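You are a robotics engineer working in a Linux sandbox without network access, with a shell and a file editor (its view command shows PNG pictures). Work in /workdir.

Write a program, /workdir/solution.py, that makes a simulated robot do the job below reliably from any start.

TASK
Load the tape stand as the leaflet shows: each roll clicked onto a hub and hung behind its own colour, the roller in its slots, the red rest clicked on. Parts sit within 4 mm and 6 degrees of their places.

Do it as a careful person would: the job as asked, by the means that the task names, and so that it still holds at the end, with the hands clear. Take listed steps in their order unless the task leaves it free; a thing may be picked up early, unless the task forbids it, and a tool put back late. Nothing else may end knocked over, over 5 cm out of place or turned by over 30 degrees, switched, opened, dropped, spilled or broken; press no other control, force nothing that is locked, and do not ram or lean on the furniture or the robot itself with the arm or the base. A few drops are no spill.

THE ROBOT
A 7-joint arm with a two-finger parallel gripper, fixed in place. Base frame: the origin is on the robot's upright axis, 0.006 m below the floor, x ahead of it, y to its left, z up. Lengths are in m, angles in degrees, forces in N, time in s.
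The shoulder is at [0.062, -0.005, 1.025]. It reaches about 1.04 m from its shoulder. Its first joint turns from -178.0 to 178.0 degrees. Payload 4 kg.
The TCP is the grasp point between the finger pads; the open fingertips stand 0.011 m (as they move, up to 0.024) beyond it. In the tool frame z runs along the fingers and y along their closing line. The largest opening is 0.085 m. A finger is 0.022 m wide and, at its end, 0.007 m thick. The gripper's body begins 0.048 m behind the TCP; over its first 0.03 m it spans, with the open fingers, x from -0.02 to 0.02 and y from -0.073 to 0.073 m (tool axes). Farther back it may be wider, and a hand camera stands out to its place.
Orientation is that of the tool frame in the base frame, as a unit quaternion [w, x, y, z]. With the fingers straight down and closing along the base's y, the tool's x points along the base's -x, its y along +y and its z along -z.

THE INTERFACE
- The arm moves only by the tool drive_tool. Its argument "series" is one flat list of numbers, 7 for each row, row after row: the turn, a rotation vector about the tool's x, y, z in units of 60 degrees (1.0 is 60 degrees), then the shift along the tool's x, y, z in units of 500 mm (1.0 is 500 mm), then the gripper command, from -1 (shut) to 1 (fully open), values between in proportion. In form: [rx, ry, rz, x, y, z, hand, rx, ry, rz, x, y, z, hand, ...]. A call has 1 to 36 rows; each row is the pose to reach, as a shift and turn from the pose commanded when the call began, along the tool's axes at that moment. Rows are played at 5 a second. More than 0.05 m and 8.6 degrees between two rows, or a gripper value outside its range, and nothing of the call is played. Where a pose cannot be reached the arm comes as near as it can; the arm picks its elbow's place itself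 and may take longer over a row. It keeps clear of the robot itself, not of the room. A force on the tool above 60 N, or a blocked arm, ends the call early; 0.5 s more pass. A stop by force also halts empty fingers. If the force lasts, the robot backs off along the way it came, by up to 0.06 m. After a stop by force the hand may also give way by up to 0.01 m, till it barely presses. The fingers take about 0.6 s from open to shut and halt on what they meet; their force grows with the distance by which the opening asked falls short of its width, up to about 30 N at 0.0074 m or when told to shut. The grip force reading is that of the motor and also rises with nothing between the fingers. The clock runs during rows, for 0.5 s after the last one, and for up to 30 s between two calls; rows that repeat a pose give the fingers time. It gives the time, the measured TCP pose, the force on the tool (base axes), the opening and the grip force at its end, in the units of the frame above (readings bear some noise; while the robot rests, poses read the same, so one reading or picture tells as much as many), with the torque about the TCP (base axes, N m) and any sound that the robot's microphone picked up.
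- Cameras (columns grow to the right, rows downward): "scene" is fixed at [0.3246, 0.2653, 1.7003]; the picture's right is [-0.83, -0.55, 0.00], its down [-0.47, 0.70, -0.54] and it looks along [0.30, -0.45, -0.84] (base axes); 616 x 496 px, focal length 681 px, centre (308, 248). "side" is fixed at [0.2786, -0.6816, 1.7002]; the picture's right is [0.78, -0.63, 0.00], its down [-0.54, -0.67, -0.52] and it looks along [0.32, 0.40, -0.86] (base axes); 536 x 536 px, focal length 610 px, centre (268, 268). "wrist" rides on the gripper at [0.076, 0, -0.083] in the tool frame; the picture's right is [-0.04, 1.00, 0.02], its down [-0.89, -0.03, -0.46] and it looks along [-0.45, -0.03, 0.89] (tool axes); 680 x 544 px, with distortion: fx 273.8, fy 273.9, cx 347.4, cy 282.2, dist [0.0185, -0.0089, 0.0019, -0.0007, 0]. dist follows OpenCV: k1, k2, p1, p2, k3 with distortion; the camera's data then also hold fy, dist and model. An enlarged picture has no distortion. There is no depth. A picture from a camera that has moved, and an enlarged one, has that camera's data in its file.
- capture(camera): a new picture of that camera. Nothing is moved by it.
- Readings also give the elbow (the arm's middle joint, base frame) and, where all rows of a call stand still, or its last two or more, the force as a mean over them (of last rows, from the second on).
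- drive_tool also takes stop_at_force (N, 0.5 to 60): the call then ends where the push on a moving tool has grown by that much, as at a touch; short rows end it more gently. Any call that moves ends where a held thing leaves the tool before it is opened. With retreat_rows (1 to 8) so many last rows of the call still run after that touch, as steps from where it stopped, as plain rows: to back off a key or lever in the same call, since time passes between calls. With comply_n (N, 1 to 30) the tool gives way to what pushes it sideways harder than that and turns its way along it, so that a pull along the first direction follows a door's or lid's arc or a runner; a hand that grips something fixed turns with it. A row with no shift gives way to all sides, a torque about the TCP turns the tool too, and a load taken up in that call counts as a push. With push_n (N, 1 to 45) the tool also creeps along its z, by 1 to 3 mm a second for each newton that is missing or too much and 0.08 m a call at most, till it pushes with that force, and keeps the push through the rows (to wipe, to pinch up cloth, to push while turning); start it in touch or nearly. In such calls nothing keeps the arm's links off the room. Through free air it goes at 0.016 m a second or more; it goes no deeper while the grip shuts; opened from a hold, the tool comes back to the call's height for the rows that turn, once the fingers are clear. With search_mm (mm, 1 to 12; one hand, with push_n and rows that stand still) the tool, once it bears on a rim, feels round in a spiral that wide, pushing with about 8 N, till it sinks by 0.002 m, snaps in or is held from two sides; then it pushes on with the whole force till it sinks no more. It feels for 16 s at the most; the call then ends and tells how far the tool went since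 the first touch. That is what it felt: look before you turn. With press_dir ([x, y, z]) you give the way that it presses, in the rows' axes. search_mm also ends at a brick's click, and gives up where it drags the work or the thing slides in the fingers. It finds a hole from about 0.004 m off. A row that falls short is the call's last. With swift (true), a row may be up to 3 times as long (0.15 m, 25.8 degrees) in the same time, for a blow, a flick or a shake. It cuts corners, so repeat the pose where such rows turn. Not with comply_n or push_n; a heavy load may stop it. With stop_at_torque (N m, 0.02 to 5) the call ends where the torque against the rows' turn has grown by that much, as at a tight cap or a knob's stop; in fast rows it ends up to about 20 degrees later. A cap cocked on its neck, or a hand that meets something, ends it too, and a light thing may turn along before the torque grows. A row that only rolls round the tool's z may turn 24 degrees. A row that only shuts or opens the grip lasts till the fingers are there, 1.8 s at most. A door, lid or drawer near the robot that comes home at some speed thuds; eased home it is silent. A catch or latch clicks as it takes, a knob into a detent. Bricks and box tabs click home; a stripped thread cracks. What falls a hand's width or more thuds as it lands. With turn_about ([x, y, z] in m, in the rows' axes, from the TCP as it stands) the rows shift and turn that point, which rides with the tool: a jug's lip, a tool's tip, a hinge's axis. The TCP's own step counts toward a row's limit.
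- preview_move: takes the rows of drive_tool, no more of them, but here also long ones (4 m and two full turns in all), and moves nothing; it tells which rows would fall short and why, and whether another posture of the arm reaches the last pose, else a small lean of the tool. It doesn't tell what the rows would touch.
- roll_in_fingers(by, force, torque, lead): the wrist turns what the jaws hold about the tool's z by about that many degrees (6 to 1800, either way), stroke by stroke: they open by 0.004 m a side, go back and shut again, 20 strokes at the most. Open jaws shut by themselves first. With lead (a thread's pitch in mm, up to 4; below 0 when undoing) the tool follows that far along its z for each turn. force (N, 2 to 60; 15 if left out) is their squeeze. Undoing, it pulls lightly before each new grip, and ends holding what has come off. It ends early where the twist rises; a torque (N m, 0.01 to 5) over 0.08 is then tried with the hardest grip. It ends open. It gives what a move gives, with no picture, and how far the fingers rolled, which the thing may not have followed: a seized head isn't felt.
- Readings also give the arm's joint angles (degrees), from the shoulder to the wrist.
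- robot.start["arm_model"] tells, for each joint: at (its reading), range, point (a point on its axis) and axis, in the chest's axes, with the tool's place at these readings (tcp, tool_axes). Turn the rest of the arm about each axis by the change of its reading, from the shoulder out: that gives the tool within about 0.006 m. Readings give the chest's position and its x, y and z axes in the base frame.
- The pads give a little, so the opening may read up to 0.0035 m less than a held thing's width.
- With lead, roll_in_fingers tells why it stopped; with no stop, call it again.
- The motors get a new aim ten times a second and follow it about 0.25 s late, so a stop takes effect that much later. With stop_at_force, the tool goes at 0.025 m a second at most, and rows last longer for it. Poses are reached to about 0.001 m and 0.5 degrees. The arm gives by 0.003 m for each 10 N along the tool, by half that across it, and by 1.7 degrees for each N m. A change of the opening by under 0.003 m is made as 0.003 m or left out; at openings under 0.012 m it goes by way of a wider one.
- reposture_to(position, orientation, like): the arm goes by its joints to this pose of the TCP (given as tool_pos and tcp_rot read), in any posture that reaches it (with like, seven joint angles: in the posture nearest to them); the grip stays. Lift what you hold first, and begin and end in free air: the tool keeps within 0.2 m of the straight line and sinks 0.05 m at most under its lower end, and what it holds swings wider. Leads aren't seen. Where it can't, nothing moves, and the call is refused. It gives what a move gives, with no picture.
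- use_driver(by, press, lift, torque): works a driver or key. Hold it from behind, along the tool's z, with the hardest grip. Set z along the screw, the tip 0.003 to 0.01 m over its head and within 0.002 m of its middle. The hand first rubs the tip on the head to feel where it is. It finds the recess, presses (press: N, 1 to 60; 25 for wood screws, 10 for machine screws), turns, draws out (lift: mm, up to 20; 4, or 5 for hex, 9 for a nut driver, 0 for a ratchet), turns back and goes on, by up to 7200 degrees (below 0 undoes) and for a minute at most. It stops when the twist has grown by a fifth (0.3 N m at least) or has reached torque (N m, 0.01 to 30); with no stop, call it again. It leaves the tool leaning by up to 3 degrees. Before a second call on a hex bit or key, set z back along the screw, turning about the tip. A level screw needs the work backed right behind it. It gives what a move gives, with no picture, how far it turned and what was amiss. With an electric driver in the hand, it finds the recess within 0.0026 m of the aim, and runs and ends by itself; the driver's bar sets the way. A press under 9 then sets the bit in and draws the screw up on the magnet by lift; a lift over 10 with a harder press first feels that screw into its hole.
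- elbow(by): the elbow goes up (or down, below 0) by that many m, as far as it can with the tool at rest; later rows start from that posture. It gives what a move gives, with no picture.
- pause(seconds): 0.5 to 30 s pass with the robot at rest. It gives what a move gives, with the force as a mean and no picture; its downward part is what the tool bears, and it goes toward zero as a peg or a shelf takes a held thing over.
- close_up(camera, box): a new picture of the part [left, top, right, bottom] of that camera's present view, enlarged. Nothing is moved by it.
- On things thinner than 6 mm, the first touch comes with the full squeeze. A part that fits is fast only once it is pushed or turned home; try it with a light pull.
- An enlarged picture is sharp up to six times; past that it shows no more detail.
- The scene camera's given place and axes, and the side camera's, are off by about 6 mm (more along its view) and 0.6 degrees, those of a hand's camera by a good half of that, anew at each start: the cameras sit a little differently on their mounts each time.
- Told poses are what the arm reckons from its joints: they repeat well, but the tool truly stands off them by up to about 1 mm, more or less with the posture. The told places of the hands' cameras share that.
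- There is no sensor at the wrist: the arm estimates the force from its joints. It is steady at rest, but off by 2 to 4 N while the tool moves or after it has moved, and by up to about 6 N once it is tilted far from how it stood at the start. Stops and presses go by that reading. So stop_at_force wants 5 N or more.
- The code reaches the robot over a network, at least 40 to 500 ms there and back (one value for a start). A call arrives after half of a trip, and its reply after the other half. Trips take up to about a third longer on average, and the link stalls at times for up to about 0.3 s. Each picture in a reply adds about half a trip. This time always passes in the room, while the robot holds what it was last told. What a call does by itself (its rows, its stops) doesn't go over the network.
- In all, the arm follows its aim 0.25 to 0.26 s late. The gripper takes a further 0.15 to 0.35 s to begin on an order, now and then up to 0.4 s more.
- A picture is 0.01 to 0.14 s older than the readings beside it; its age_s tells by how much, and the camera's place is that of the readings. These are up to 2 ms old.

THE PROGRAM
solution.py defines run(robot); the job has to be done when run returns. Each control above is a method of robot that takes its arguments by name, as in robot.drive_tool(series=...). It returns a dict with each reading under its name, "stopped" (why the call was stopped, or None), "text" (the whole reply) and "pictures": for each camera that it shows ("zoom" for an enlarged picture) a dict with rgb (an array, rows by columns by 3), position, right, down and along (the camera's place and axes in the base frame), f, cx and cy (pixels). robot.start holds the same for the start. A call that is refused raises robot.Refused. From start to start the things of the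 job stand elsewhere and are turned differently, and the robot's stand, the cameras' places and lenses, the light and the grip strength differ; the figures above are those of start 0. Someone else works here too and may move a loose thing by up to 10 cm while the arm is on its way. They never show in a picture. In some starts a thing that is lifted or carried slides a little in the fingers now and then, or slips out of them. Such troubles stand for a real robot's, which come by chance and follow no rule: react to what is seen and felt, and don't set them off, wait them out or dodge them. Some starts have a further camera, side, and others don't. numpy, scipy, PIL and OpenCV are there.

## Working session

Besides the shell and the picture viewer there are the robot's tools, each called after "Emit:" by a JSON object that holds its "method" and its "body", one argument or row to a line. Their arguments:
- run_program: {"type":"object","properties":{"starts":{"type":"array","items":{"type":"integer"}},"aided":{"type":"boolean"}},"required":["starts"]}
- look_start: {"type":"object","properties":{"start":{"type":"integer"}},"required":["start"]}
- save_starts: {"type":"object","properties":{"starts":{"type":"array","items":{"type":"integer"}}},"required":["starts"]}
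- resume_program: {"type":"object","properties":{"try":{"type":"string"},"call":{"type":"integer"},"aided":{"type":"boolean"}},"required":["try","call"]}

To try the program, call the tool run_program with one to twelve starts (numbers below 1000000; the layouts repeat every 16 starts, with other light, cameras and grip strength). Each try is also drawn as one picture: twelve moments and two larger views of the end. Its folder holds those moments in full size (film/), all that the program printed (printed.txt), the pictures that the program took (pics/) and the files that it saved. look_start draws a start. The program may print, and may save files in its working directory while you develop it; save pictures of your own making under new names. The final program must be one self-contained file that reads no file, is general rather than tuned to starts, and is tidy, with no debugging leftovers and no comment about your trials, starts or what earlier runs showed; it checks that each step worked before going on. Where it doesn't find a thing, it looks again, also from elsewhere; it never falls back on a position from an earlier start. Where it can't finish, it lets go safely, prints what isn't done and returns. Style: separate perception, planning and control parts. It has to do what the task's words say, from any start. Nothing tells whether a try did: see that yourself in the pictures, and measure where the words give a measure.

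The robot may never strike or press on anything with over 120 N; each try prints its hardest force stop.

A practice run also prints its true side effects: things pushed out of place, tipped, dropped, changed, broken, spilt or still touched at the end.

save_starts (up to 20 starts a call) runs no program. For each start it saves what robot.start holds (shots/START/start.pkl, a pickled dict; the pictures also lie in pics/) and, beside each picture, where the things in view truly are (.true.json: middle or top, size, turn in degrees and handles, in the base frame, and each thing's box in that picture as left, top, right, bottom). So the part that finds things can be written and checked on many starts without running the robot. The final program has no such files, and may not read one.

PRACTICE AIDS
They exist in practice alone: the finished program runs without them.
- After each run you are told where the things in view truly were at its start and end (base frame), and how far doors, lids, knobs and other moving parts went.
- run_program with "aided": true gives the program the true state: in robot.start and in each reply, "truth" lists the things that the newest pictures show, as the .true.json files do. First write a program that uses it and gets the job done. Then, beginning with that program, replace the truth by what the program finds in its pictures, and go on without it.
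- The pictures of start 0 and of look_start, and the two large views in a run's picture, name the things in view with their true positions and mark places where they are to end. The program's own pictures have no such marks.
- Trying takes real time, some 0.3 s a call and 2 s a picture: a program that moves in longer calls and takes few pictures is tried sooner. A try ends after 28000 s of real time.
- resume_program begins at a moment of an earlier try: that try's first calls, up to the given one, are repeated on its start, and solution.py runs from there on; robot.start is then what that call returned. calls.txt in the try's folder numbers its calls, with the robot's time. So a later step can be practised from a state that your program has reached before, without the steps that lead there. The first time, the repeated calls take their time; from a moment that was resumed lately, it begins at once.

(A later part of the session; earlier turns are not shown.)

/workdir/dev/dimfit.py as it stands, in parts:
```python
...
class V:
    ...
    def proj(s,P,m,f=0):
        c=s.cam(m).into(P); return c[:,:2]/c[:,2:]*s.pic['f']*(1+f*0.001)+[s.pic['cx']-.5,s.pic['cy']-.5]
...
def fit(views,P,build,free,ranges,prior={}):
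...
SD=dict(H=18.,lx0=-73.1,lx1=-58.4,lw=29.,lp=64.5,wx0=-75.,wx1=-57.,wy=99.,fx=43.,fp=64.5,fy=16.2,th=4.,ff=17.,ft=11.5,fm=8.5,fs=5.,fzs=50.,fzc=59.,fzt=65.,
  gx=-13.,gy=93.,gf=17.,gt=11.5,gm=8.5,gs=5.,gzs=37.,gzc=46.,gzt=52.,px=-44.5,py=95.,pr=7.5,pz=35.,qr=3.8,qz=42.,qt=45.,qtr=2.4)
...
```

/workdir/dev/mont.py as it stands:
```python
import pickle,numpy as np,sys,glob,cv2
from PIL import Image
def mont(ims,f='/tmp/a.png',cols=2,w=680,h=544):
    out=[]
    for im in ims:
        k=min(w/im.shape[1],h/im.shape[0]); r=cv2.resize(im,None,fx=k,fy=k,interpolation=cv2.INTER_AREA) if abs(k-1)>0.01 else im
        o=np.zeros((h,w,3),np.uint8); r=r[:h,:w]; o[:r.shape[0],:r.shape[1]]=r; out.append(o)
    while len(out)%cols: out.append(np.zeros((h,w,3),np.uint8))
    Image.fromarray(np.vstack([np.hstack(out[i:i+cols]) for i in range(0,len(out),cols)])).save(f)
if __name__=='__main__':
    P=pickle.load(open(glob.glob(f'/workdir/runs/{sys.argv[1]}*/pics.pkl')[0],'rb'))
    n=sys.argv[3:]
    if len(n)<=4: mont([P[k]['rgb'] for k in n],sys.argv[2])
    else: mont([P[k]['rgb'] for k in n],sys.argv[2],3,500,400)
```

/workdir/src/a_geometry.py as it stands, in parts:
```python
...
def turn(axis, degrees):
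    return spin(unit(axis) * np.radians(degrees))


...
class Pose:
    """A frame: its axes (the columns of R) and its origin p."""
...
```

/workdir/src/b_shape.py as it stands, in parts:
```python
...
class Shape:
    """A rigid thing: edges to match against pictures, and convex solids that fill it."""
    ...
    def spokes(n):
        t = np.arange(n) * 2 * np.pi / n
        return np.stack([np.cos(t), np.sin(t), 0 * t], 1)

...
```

View /tmp/a.png

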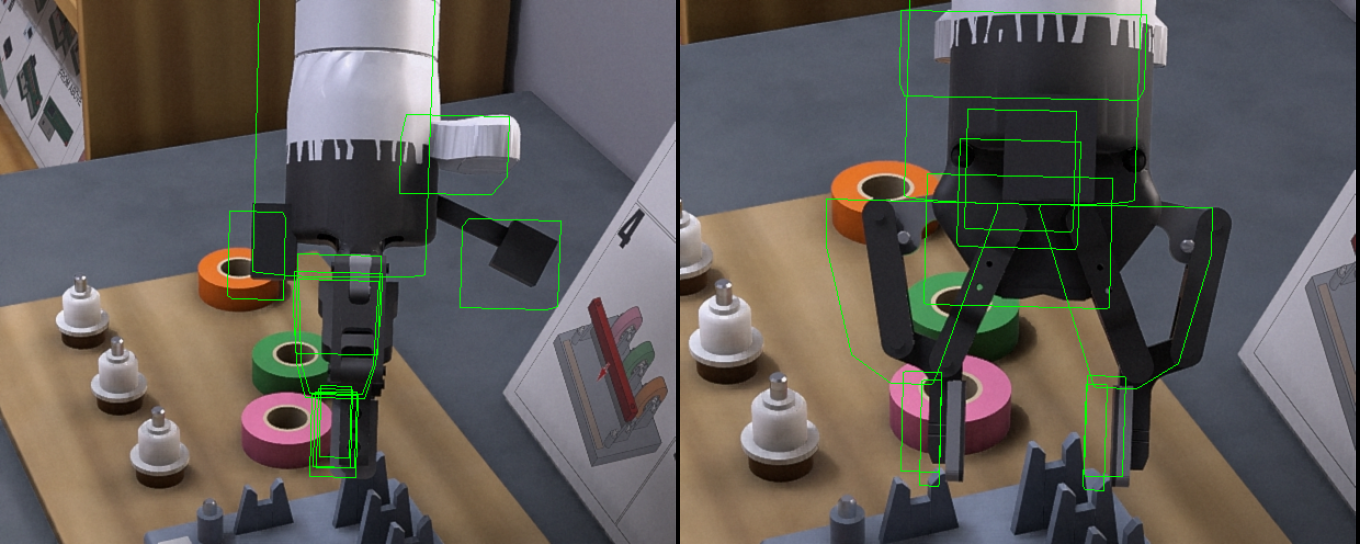

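Emit:
{"method": "run_program", "body": {
  "starts": [3,4,8,12,14,5],
  "aided": true
}}

```text
start 3: the program ran to its end; ended at 32 s after 16 calls; force stops 0; side effects: none; picture: runs/007_start3/film.png
truly, at the start (base frame, m): tape hub middle [0.589, -0.037, 0.75], turned -113.0 degrees; tape hub middle [0.568, 0.067, 0.749], turned 42.0 degrees; tape hub middle [0.591, 0.111, 0.75], turned -91.0 degrees; guide roller middle [0.575, -0.447, 0.741], turned -1.0 degrees; pink marking tape roll middle [0.699, -0.062, 0.736], turned 101.0 degrees; green marking tape roll middle [0.68, 0.044, 0.736], turned 134.0 degrees; orange marking tape roll middle [0.688, 0.116, 0.736], turned -47.0 degrees; red tape rest middle [0.679, -0.478, 0.735], turned -131.0 degrees
truly, at the end (base frame, m): tape hub middle [0.589, -0.037, 0.75], turned -113.0 degrees; tape hub middle [0.568, 0.067, 0.749], turned 42.0 degrees; tape hub middle [0.591, 0.111, 0.75], turned -91.0 degrees; guide roller middle [0.575, -0.447, 0.741], turned -1.0 degrees; pink marking tape roll middle [0.699, -0.062, 0.736], turned 101.0 degrees; green marking tape roll middle [0.68, 0.044, 0.736], turned 134.0 degrees; orange marking tape roll middle [0.688, 0.116, 0.736], turned -47.0 degrees; red tape rest middle [0.679, -0.478, 0.735], turned -131.0 degrees; tape stand base middle [0.626, -0.204, 0.756], turned -91.0 degrees; tape stand parts board middle [0.639, -0.204, 0.728], turned -91.0 degrees; tape stand leaflet middle [0.899, -0.306, 0.839], turned -93.0 degrees

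start 4: the program ran to its end; ended at 33 s after 16 calls; force stops 0; side effects: none; picture: runs/007_start4/film.png
truly, at the start (base frame, m): tape hub middle [0.644, -0.114, 0.772], turned -92.0 degrees; tape hub middle [0.646, -0.027, 0.772], turned -92.0 degrees; tape hub middle [0.648, 0.061, 0.772], turned -91.0 degrees; guide roller middle [0.621, -0.597, 0.762], turned -2.0 degrees; pink marking tape roll middle [0.763, 0.046, 0.756], turned 119.0 degrees; green marking tape roll middle [0.749, -0.038, 0.756], turned -7.0 degrees; orange marking tape roll middle [0.76, -0.11, 0.756], turned 128.0 degrees; red tape rest middle [0.742, -0.668, 0.754], turned -103.0 degrees
truly, at the end (base frame, m): tape hub middle [0.644, -0.114, 0.772], turned -92.0 degrees; tape hub middle [0.646, -0.027, 0.772], turned -92.0 degrees; tape hub middle [0.648, 0.061, 0.772], turned -91.0 degrees; guide roller middle [0.621, -0.597, 0.762], turned -2.0 degrees; pink marking tape roll middle [0.763, 0.046, 0.756], turned 119.0 degrees; green marking tape roll middle [0.749, -0.038, 0.756], turned -7.0 degrees; orange marking tape roll middle [0.76, -0.11, 0.756], turned 128.0 degrees; red tape rest middle [0.742, -0.668, 0.754], turned -103.0 degrees; tape stand base middle [0.685, -0.311, 0.78], turned -92.0 degrees; tape stand parts board middle [0.7, -0.311, 0.747], turned -92.0 degrees
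MOVE [-0.0017  0.0016 -0.0022] None ['mean force: [-0.41, 1.11, -0.6]']

start 8: the program ran to its end; ended at 37 s after 16 calls; force stops 0; side effects: none; picture: runs/007_start8/film.png
truly, at the start (base frame, m): tape hub middle [0.61, -0.077, 0.876], turned -88.0 degrees; tape hub middle [0.608, 0.012, 0.876], turned -88.0 degrees; tape hub middle [0.605, 0.101, 0.876], turned -175.0 degrees; guide roller middle [0.613, -0.569, 0.865], turned 2.0 degrees; pink marking tape roll middle [0.718, 0.022, 0.86], turned -125.0 degrees; green marking tape roll middle [0.72, 0.098, 0.86], turned -116.0 degrees; orange marking tape roll middle [0.723, -0.08, 0.86], turned -74.0 degrees; red tape rest middle [0.733, -0.629, 0.858], turned 99.0 degrees
truly, at the end (base frame, m): tape hub middle [0.61, -0.077, 0.876], turned -88.0 degrees; tape hub middle [0.608, 0.012, 0.876], turned -88.0 degrees; tape hub middle [0.605, 0.101, 0.876], turned -175.0 degrees; guide roller middle [0.613, -0.569, 0.865], turned 2.0 degrees; pink marking tape roll middle [0.718, 0.022, 0.86], turned -125.0 degrees; green marking tape roll middle [0.72, 0.098, 0.86], turned -116.0 degrees; orange marking tape roll middle [0.723, -0.08, 0.86], turned -74.0 degrees; red tape rest middle [0.733, -0.629, 0.858], turned 99.0 degrees; tape stand base middle [0.662, -0.274, 0.884], turned -88.0 degrees; tape stand parts board middle [0.678, -0.274, 0.85], turned -88.0 degrees

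start 12: the program ran to its end; ended at 32 s after 16 calls; force stops 0; side effects: none; picture: runs/007_start12/film.png
truly, at the start (base frame, m): tape hub middle [0.653, 0.067, 0.844], turned 18.0 degrees; tape hub middle [0.614, 0.17, 0.847], turned -85.0 degrees; tape hub middle [0.607, 0.251, 0.847], turned -85.0 degrees; guide roller middle [0.652, -0.362, 0.838], turned 5.0 degrees; pink marking tape roll middle [0.733, 0.269, 0.833], turned -19.0 degrees; green marking tape roll middle [0.746, 0.115, 0.833], turned -160.0 degrees; orange marking tape roll middle [0.716, 0.202, 0.833], turned -172.0 degrees; red tape rest middle [0.773, -0.408, 0.831], turned 44.0 degrees
truly, at the end (base frame, m): tape hub middle [0.653, 0.067, 0.844], turned 18.0 degrees; tape hub middle [0.614, 0.17, 0.847], turned -85.0 degrees; tape hub middle [0.607, 0.251, 0.847], turned -85.0 degrees; guide roller middle [0.652, -0.362, 0.838], turned 5.0 degrees; pink marking tape roll middle [0.733, 0.269, 0.833], turned -19.0 degrees; green marking tape roll middle [0.746, 0.115, 0.833], turned -160.0 degrees; orange marking tape roll middle [0.716, 0.202, 0.833], turned -172.0 degrees; red tape rest middle [0.773, -0.408, 0.831], turned 44.0 degrees; tape stand base middle [0.681, -0.09, 0.855], turned -85.0 degrees; tape stand parts board middle [0.695, -0.088, 0.824], turned -85.0 degrees; tape stand leaflet middle [0.96, -0.149, 0.955], turned -86.0 degrees
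MOVE [-0.008   0.0857 -0.0054] None ['out of reach, approached as far as the arm can: row 11 (row 11: joint 7 at its end (1 is at the shoulder); short by 0.043 m and 1.0 degrees)']

start 14: the program ran to its end; ended at 33 s after 16 calls; force stops 0; side effects: none; picture: runs/007_start14/film.png
truly, at the start (base frame, m): tape hub middle [0.602, 0.004, 0.782], turned 100.0 degrees; tape hub middle [0.608, 0.091, 0.782], turned 73.0 degrees; tape hub middle [0.613, 0.178, 0.782], turned -43.0 degrees; guide roller middle [0.56, -0.475, 0.772], turned -4.0 degrees; pink marking tape roll middle [0.724, 0.069, 0.766], turned 155.0 degrees; green marking tape roll middle [0.713, -0.02, 0.766], turned -124.0 degrees; orange marking tape roll middle [0.708, 0.184, 0.766], turned -40.0 degrees; red tape rest middle [0.656, -0.554, 0.765], turned -138.0 degrees; tape stand base middle [0.635, -0.193, 0.79], turned -94.0 degrees; tape stand parts board middle [0.65, -0.194, 0.757], turned -94.0 degrees
truly, at the end (base frame, m): tape hub middle [0.602, 0.004, 0.782], turned 100.0 degrees; tape hub middle [0.608, 0.091, 0.782], turned 73.0 degrees; tape hub middle [0.613, 0.178, 0.782], turned -43.0 degrees; guide roller middle [0.56, -0.475, 0.772], turned -4.0 degrees; pink marking tape roll middle [0.724, 0.069, 0.766], turned 155.0 degrees; green marking tape roll middle [0.713, -0.02, 0.766], turned -124.0 degrees; orange marking tape roll middle [0.708, 0.184, 0.766], turned -40.0 degrees; red tape rest middle [0.656, -0.554, 0.765], turned -138.0 degrees; tape stand base middle [0.635, -0.193, 0.79], turned -94.0 degrees; tape stand parts board middle [0.65, -0.194, 0.757], turned -94.0 degrees; tape stand leaflet middle [0.925, -0.186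, 0.887], turned -96.0 degrees
MOVE [ 0.0048 -0.0033  0.0054] None ['out of reach, approached as far as the arm can: row 12 (row 12: joint 4 at its end (1 is at the shoulder); short by 0.008 m and 4.0 degrees)']
MOVE [ 0.0025  0.0694 -0.0035] None ['out of reach, approached as far as the arm can: row 12 (row 12: joint 7 at its end (1 is at the shoulder); short by 0.027 m and 1.0 degrees)']

start 5: the program ran to its end; ended at 34 s after 16 calls; force stops 0; side effects: none; picture: runs/007_start5/film.png
truly, at the start (base frame, m): tape hub middle [0.609, 0.156, 0.871], turned -79.0 degrees; tape hub middle [0.593, 0.241, 0.871], turned -79.0 degrees; tape hub middle [0.577, 0.326, 0.871], turned -79.0 degrees; guide roller middle [0.687, -0.316, 0.862], turned 11.0 degrees; pink marking tape roll middle [0.707, 0.189, 0.856], turned 102.0 degrees; green marking tape roll middle [0.707, 0.356, 0.856], turned -101.0 degrees; orange marking tape roll middle [0.7, 0.261, 0.856], turned 118.0 degrees; red tape rest middle [0.816, -0.397, 0.854], turned 129.0 degrees; tape stand base middle [0.69, -0.025, 0.879], turned -79.0 degrees; tape stand parts board middle [0.705, -0.023, 0.847], turned -79.0 degrees
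truly, at the end (base frame, m): tape hub middle [0.609, 0.156, 0.871], turned -79.0 degrees; tape hub middle [0.593, 0.241, 0.871], turned -79.0 degrees; tape hub middle [0.577, 0.326, 0.871], turned -79.0 degrees; guide roller middle [0.687, -0.316, 0.862], turned 11.0 degrees; pink marking tape roll middle [0.707, 0.189, 0.856], turned 102.0 degrees; green marking tape roll middle [0.707, 0.356, 0.856], turned -101.0 degrees; orange marking tape roll middle [0.7, 0.261, 0.856], turned 118.0 degrees; red tape rest middle [0.816, -0.397, 0.854], turned 129.0 degrees; tape stand base middle [0.69, -0.025, 0.879], turned -79.0 degrees; tape stand parts board middle [0.705, -0.023, 0.847], turned -79.0 degrees; tape stand leaflet middle [0.968, 0.024, 0.98], turned -80.0 degrees
MOVE [-0.0228  0.1179 -0.0054] None ['out of reach, approached as far as the arm can: row 11 (row 11: joint 7 at its end (1 is at the shoulder); short by 0.035 m and 1.0 degrees)']
```

```bash
cd /workdir/dev; cat > t3.py <<'EOF'
from dimfit import *
ims=[]
for s in (3,4,8,12,14,5):
    D=pickle.load(open(f'../runs/007_start{s}/pics.pkl','rb'))
    print(s,D['elbow'],D['out']['rgb'].shape,'dist' in D['out'],D['out']['f'])
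    ims+=[D[k]['rgb'] for k in ('out','left','right')]
mont(ims[:9],'/tmp/a.png',3,560,448); mont(ims[9:],'/tmp/b.png',3,560,448)
EOF
python3 t3.py
```

```text
3 ([-8.4, 49.9, 43.9, 66.7, -46.3, 83.4, -29.0], [-19.3, 45.6, 19.2, 66.3, -29.2, 75.7, -38.8], array([-28.371,  45.001,   0.   ,  65.912, -15.61 ,  72.013, -47.4  ]), 1.6999999999999993, ['out of reach, approached as far as the arm can: row 1'], array([-0., -0.,  0.])) (545, 680, 3) False 297.4
4 ([-20.2, 56.1, 42.4, 47.4, -49.9, 87.4, -30.7], [-25.8, 53.6, 25.0, 46.9, -36.0, 82.7, -35.7], array([-34.338,  52.839,   0.   ,  46.226, -15.87 ,  78.559, -44.161]), 1.5, ['out of reach, approached as far as the arm can: row 1'], array([ 0.   , -0.001,  0.001])) (545, 680, 3) False 263.1
8 ([-21.1, 45.0, 32.8, 47.2, -38.3, 92.9, -33.5], [-25.1, 43.9, 21.8, 46.7, -30.6, 90.7, -36.8], array([-33.205,  43.653,   0.   ,  45.781, -15.586,  87.999, -43.94 ]), 1.5, ['out of reach, approached as far as the arm can: row 1'], array([-0.,  0.,  0.])) (545, 680, 3) False 264.0
12 ([-31.5, 53.2, -50.3, 43.7, -156.5, -92.2, 103.4], [-27.8, 50.0, -35.2, 44.1, -168.6, -90.4, 108.9], array([-16.241,  46.364,   0.   ,  44.776, -14.852,  90.969, -58.737]), 1.4000000000000021, ['out of reach, approached as far as the arm can: row 1'], array([-0.001,  0.   ,  0.   ])) (545, 680, 3) False 246.2
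14 ([-51.2, 76.3, -105.2, 59.1, -108.1, -102.0, 81.6], [-41.5, 48.8, -34.1, 59.5, -170.1, -77.0, 111.2], array([-26.823,  44.452,   0.   ,  60.552, -15.197,  77.654, -53.563]), 3.099999999999998, ['out of reach, approached as far as the arm can: row 1'], array([ 0.001, -0.   ,  0.   ])) (545, 680, 3) False 250.0
5 ([-24.4, 53.1, -51.5, 38.9, -155.7, -96.5, 103.8], [-21.1, 50.1, -36.1, 39.2, -168.1, -94.9, 108.8], array([-10.303,  46.558,   0.   ,  39.855, -14.921,  95.538, -59.891]), 1.2999999999999972, ['out of reach, approached as far as the arm can: row 1'], array([0., 0., 0.])) (545, 680, 3) False 284.1
```

View /tmp/a.png

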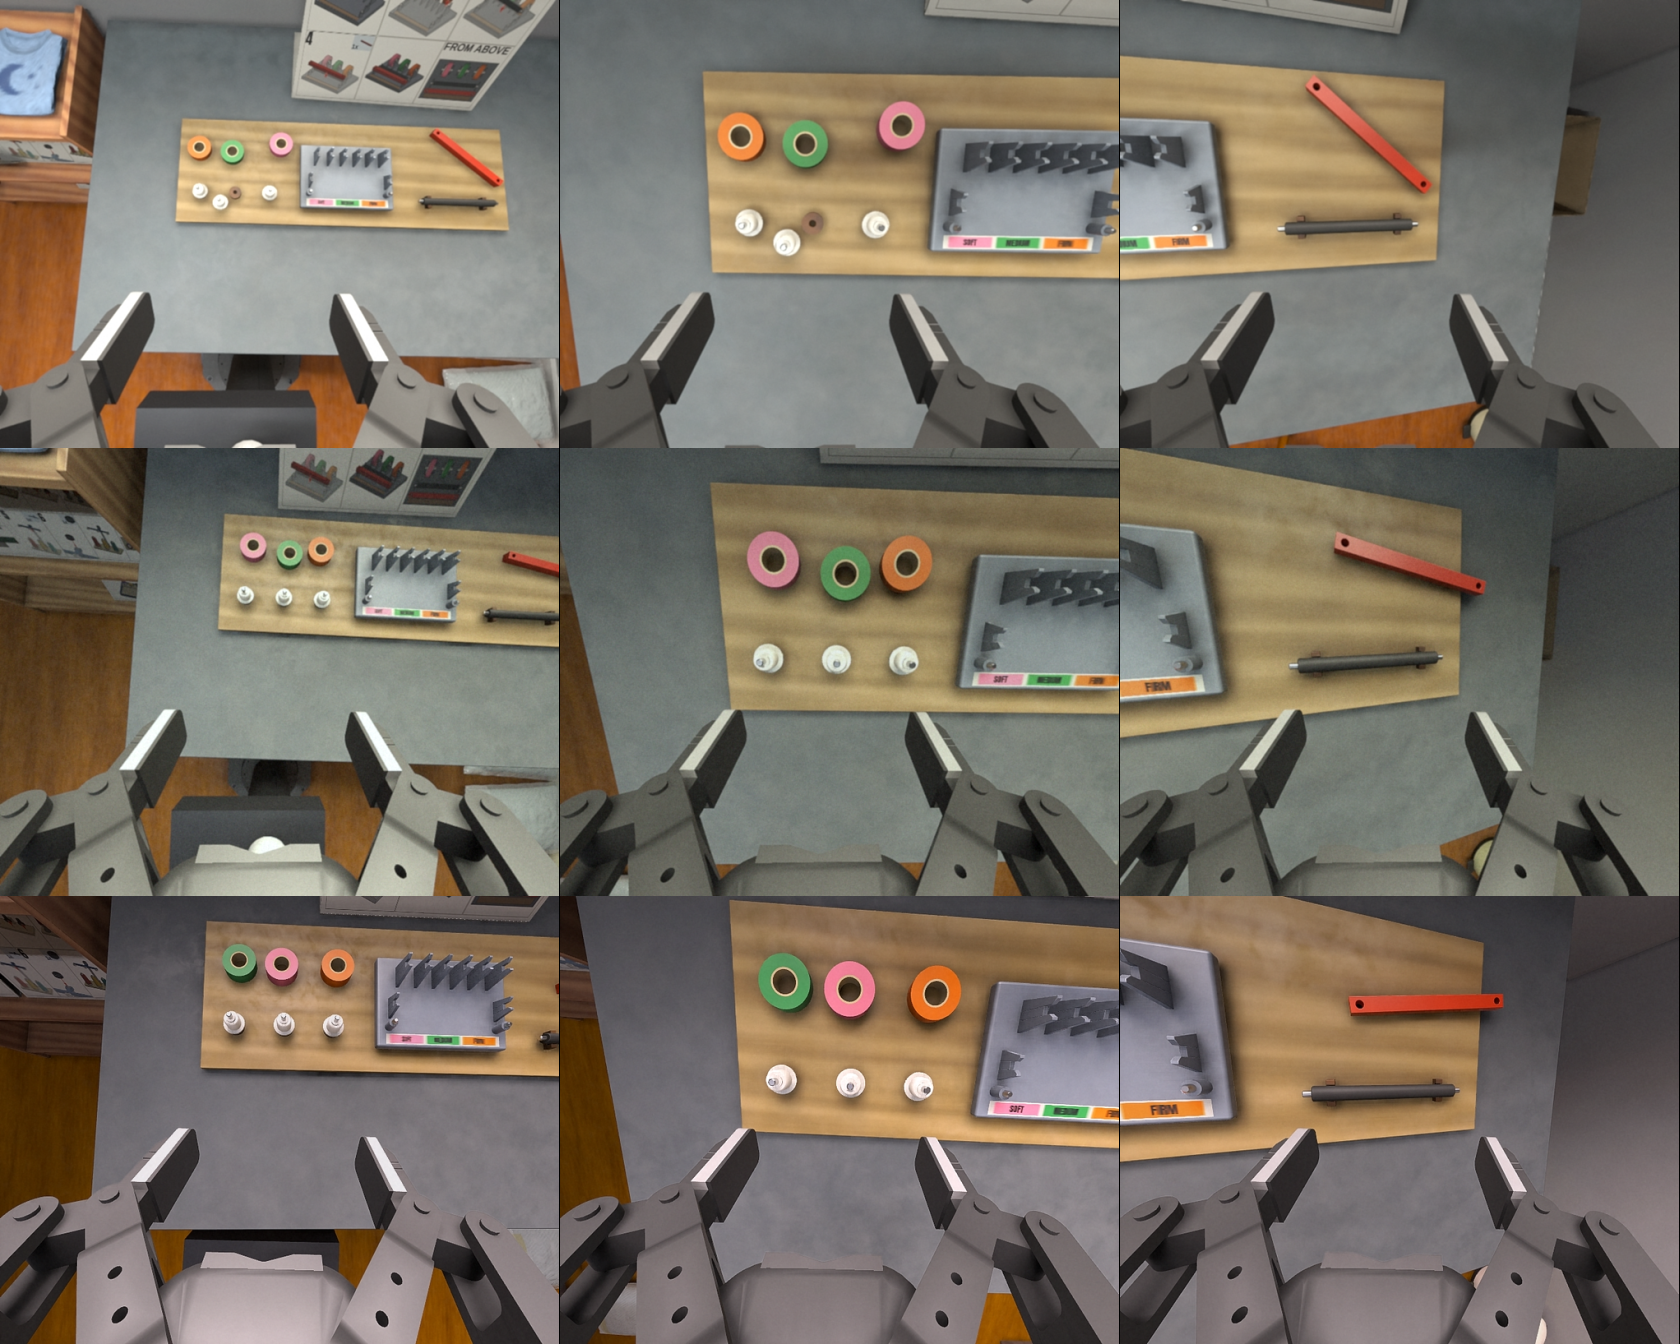

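View /tmp/b.png

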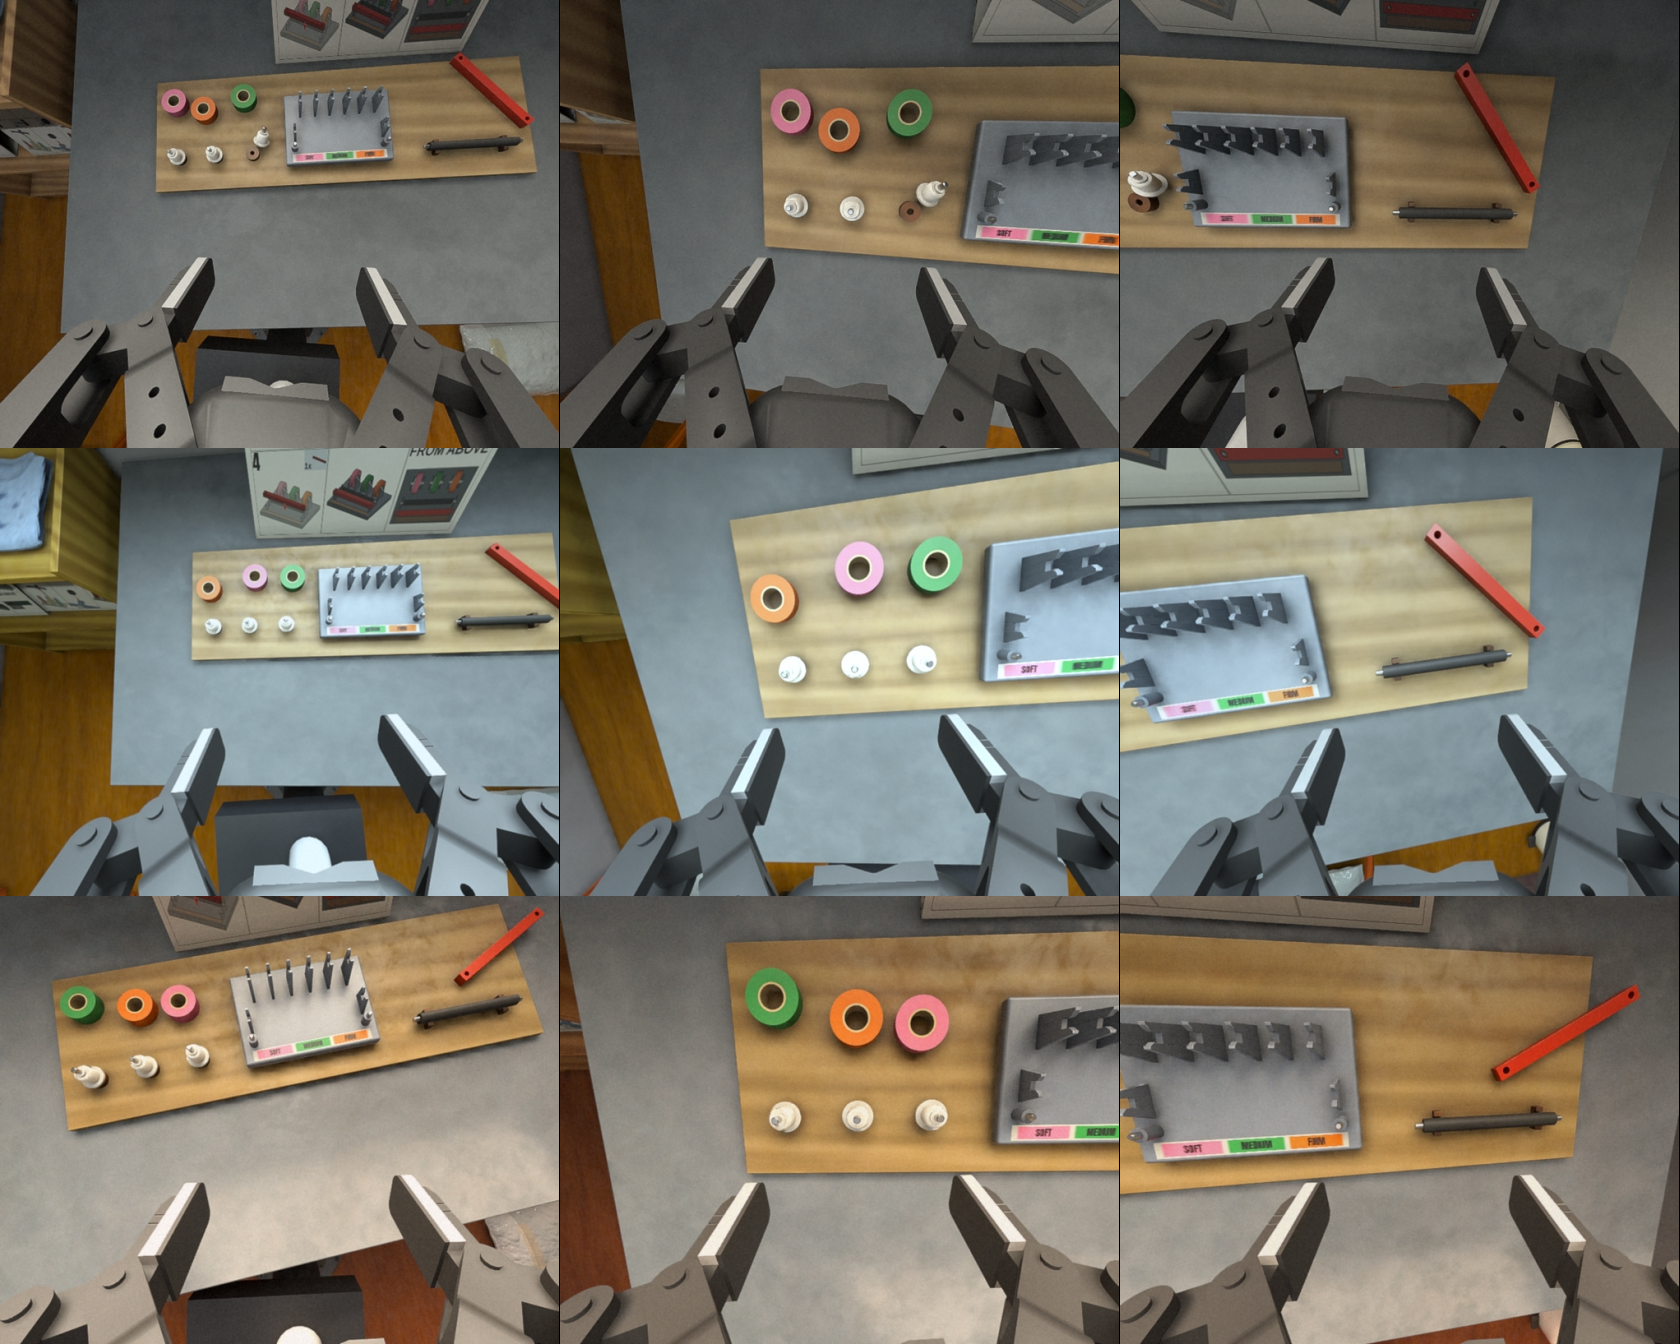

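```bash
cd /workdir/dev; cat > t4.py <<'EOF'
from dimfit import *
exec(open('/workdir/src/c_kit.py').read())
for s in (3,4,8,12,14,5):
    D=pickle.load(open(f'../runs/007_start{s}/pics.pkl','rb')); T=D['start']['truth']
    rl=[t for t in T if 'roller' in t['name']][0]; k=rl['size'][2]/200; Rs=turn(Z,rl['yaw']); st=Pose(Rs,rl['centre']-Rs@np.array([-55,-280,15])*k)
    def col(v,P):
        uv=v.proj(np.atleast_2d(P),np.zeros(6)).round().astype(int); ok=(uv>0).all(1)&(uv<[680,300]).all(1); uv=uv[ok]; return np.median(v.rgb[uv[:,1],uv[:,0]],0)
    g=st.out(np.array([(x,y,0) for x in range(-110,150,10) for y in range(-410,420,10) if abs(y)>130])*k)
    out=[]
    for nm in ('out','left','right'):
        v=V(D[nm]); wood=col(v,g)
        def hsv(c,norm=True): 
            h=cv2.cvtColor((c/wood*[.66,.53,.35] if norm else c/255).astype(np.float32)[None,None],cv2.COLOR_RGB2HSV)[0,0]; return f'{h[0]:.0f},{h[1]:.2f},{h[2]:.2f}'
        if nm=='out':
            out+=['raw wood '+hsv(wood,0)]+['lab '+hsv(col(v,st.out(np.array([(-67,y+d,20) for d in (-24,-22,22,24)])*k)),0) for y in (65,0,-65)]+['\n   table '+hsv(col(v,st.out(np.array([(-180,y,-12) for y in range(-200,200,10)])*k))),'base '+hsv(col(v,st.out(np.array([(-20,y,20) for y in range(-50,50,10)])*k)))]
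            continue
        for t in T:
            n=t['name']; c=np.array(t['centre'])
            if nm=='left' and 'marking' in n: out.append(n[:2]+' '+hsv(col(v,c+Shape.spokes(12)*22*k+[0,0,.009])))
            if nm=='left' and 'hub' in n and t is T[1]: out.append('hub '+hsv(col(v,c+Shape.spokes(12)*11*k)))
            if nm=='right' and ('roller' in n or 'rest' in n): out.append(n[-4:]+' '+hsv(col(v,c+[0,0,.008])))
    print(s,' | '.join(out))
EOF
python3 t4.py
cat > dimfit4.py <<'EOF'
from dimfit import *
import dimfit,io,contextlib
P1=pickle.load(open('P1.pkl','rb')); rows=[]
for s in (3,4,8,12,14,5):
    D=pickle.load(open(f'../runs/007_start{s}/pics.pkl','rb')); T=D['start']['truth']
    rl=[t for t in T if 'roller' in t['name']][0]; b=[t for t in D['s0']['truth'] if 'stand b' in t['name']][0]
    views=[V(D[f's{i}']) for i in range(4)]
    P=dict(P1,x=b['centre'][0]*1e3,y=b['centre'][1]*1e3,z=b['foot_top_z'][0]*1e3,yaw=b['yaw']+90,s=rl['size'][2]*500,**{f'm{j}':0. for j in range(6)})
    vv=[f'v{i}_{j}' for i in range(4) for j in range(6)]; P.update({k:0. for k in vv})
    pose=['x','y','z','yaw','s']+[f'm{j}' for j in range(6)]; dims=[k for k in SD if k not in('fx','fzt','fp')]; P['fp']=64.55
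    with contextlib.redirect_stdout(io.StringIO()):
        fit(views,P,bstand,pose,[16,12,12,8,6,4])
        fit(views,P,bstand,pose+dims+vv,[4,3,2,2],{k:20 for k in vv})
    print(s,b['centre'],rl['size'][2]*500,[round(float(P[k]),2) for k in pose]); rows.append([P[k] for k in dims])
rows=np.array(rows); print(', '.join(f'{k} {m:.2f}±{sd:.2f}' for k,m,sd in zip(dims,rows.mean(0),rows.std(0))))
EOF
python3 dimfit4.py
```

```text
3 raw wood 37,0.40,0.78 | lab 350,0.19,0.97 | lab 121,0.26,0.86 | lab 29,0.52,0.95 | 
   table 42,0.10,0.53 | base 36,0.08,0.66 | hub 37,0.18,0.99 | pi 355,0.44,0.91 | gr 112,0.43,0.63 | or 24,0.76,0.97 | ller 37,0.16,0.40 | rest 9,0.70,0.80
4 raw wood 42,0.35,0.66 | lab 347,0.25,0.94 | lab 121,0.37,0.78 | lab 29,0.63,0.93 | 
   table 44,0.20,0.53 | base 42,0.15,0.68 | hub 38,0.15,0.97 | pi 357,0.40,0.90 | gr 109,0.42,0.59 | or 23,0.74,0.85 | ller 42,0.23,0.33 | rest 10,0.69,0.81
8 raw wood 31,0.43,0.65 | lab 337,0.10,0.91 | lab 248,0.05,0.65 | lab 347,0.06,0.73 | 
   table 33,0.09,0.48 | base 341,0.01,0.61 | hub 38,0.06,0.92 | pi 347,0.46,0.92 | gr 131,0.48,0.61 | or 25,0.84,0.87 | ller 10,0.09,0.22 | rest 10,0.83,0.87
12 raw wood 35,0.42,0.54 | lab 345,0.38,0.87 | lab 120,0.40,0.65 | lab 24,0.72,0.86 | 
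   table 61,0.10,0.51 | base 60,0.06,0.71 | hub 49,0.16,0.98 | pi 352,0.42,0.92 | gr 111,0.47,0.56 | or 22,0.71,0.91 | ller 49,0.18,0.24 | rest 7,0.78,0.73
14 raw wood 48,0.22,0.72 | lab 288,0.14,0.93 | lab 140,0.42,0.89 | lab 33,0.45,0.88 | 
   table 47,0.17,0.52 | base 46,0.15,0.70 | hub 30,0.30,0.85 | pi 3,0.35,0.83 | gr 104,0.42,0.61 | or 26,0.66,0.82 | ller 42,0.21,0.30 | rest 8,0.73,0.77
5 raw wood 34,0.50,0.69 | lab 29,0.11,0.86 | lab 74,0.08,0.86 | lab 32,0.14,0.91 | 
   table 25,0.05,0.62 | base 30,0.04,0.82 | hub 67,0.04,0.88 | pi 347,0.40,0.92 | gr 125,0.49,0.63 | or 26,0.76,0.92 | ller 17,0.11,0.24 | rest 7,0.83,0.87
3 [0.626, -0.204, 0.756] 87.0 [626.4, -203.99, 728.4, -1.08, 86.48, 3.52, -2.48, 3.78, 0.0, -3.24, 2.05]
4 [0.685, -0.311, 0.78] 103.0 [685.12, -311.49, 747.56, -1.71, 101.84, -0.17, 1.9, 3.46, 1.16, -0.43, 7.28]
8 [0.662, -0.274, 0.884] 104.5 [663.26, -273.25, 847.73, 1.07, 102.87, 2.86, -10.37, 11.58, -1.21, 1.82, 9.12]
12 [0.681, -0.09, 0.855] 96.0 [680.91, -88.79, 824.07, 5.2, 95.25, 6.18, -0.8, -0.55, 1.0, 3.6, 0.26]
14 [0.635, -0.193, 0.79] 102.5 [635.65, -193.72, 756.78, -3.88, 101.48, 2.95, 2.68, 4.24, 0.31, 0.24, 7.97]
5 [0.69, -0.025, 0.879] 102.0 [690.57, -25.21, 847.55, 10.71, 100.3, -6.19, 0.06, 1.68, -2.33, 0.63, 7.8]
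H 19.89±0.07, lx0 -74.27±0.08, lx1 -59.61±0.04, lw 29.19±0.04, lp 64.62±0.02, wx0 -76.08±0.05, wx1 -57.82±0.06, wy 100.94±0.03, fy 16.34±0.00, th 4.90±0.04, ff 17.93±0.04, ft 10.95±0.04, fm 8.56±0.05, fs 4.74±0.04, fzs 51.70±0.06, fzc 59.85±0.03, gx -13.47±0.02, gy 94.49±0.03, gf 18.00±0.03, gt 10.97±0.05, gm 8.55±0.04, gs 4.70±0.02, gzs 37.62±0.14, gzc 45.64±0.03, gzt 50.74±0.04, px -45.75±0.02, py 95.80±0.04, pr 7.52±0.02, pz 37.82±0.20, qr 3.99±0.02, qz 43.52±0.15, qt 45.89±0.28, qtr 2.50±0.04
```

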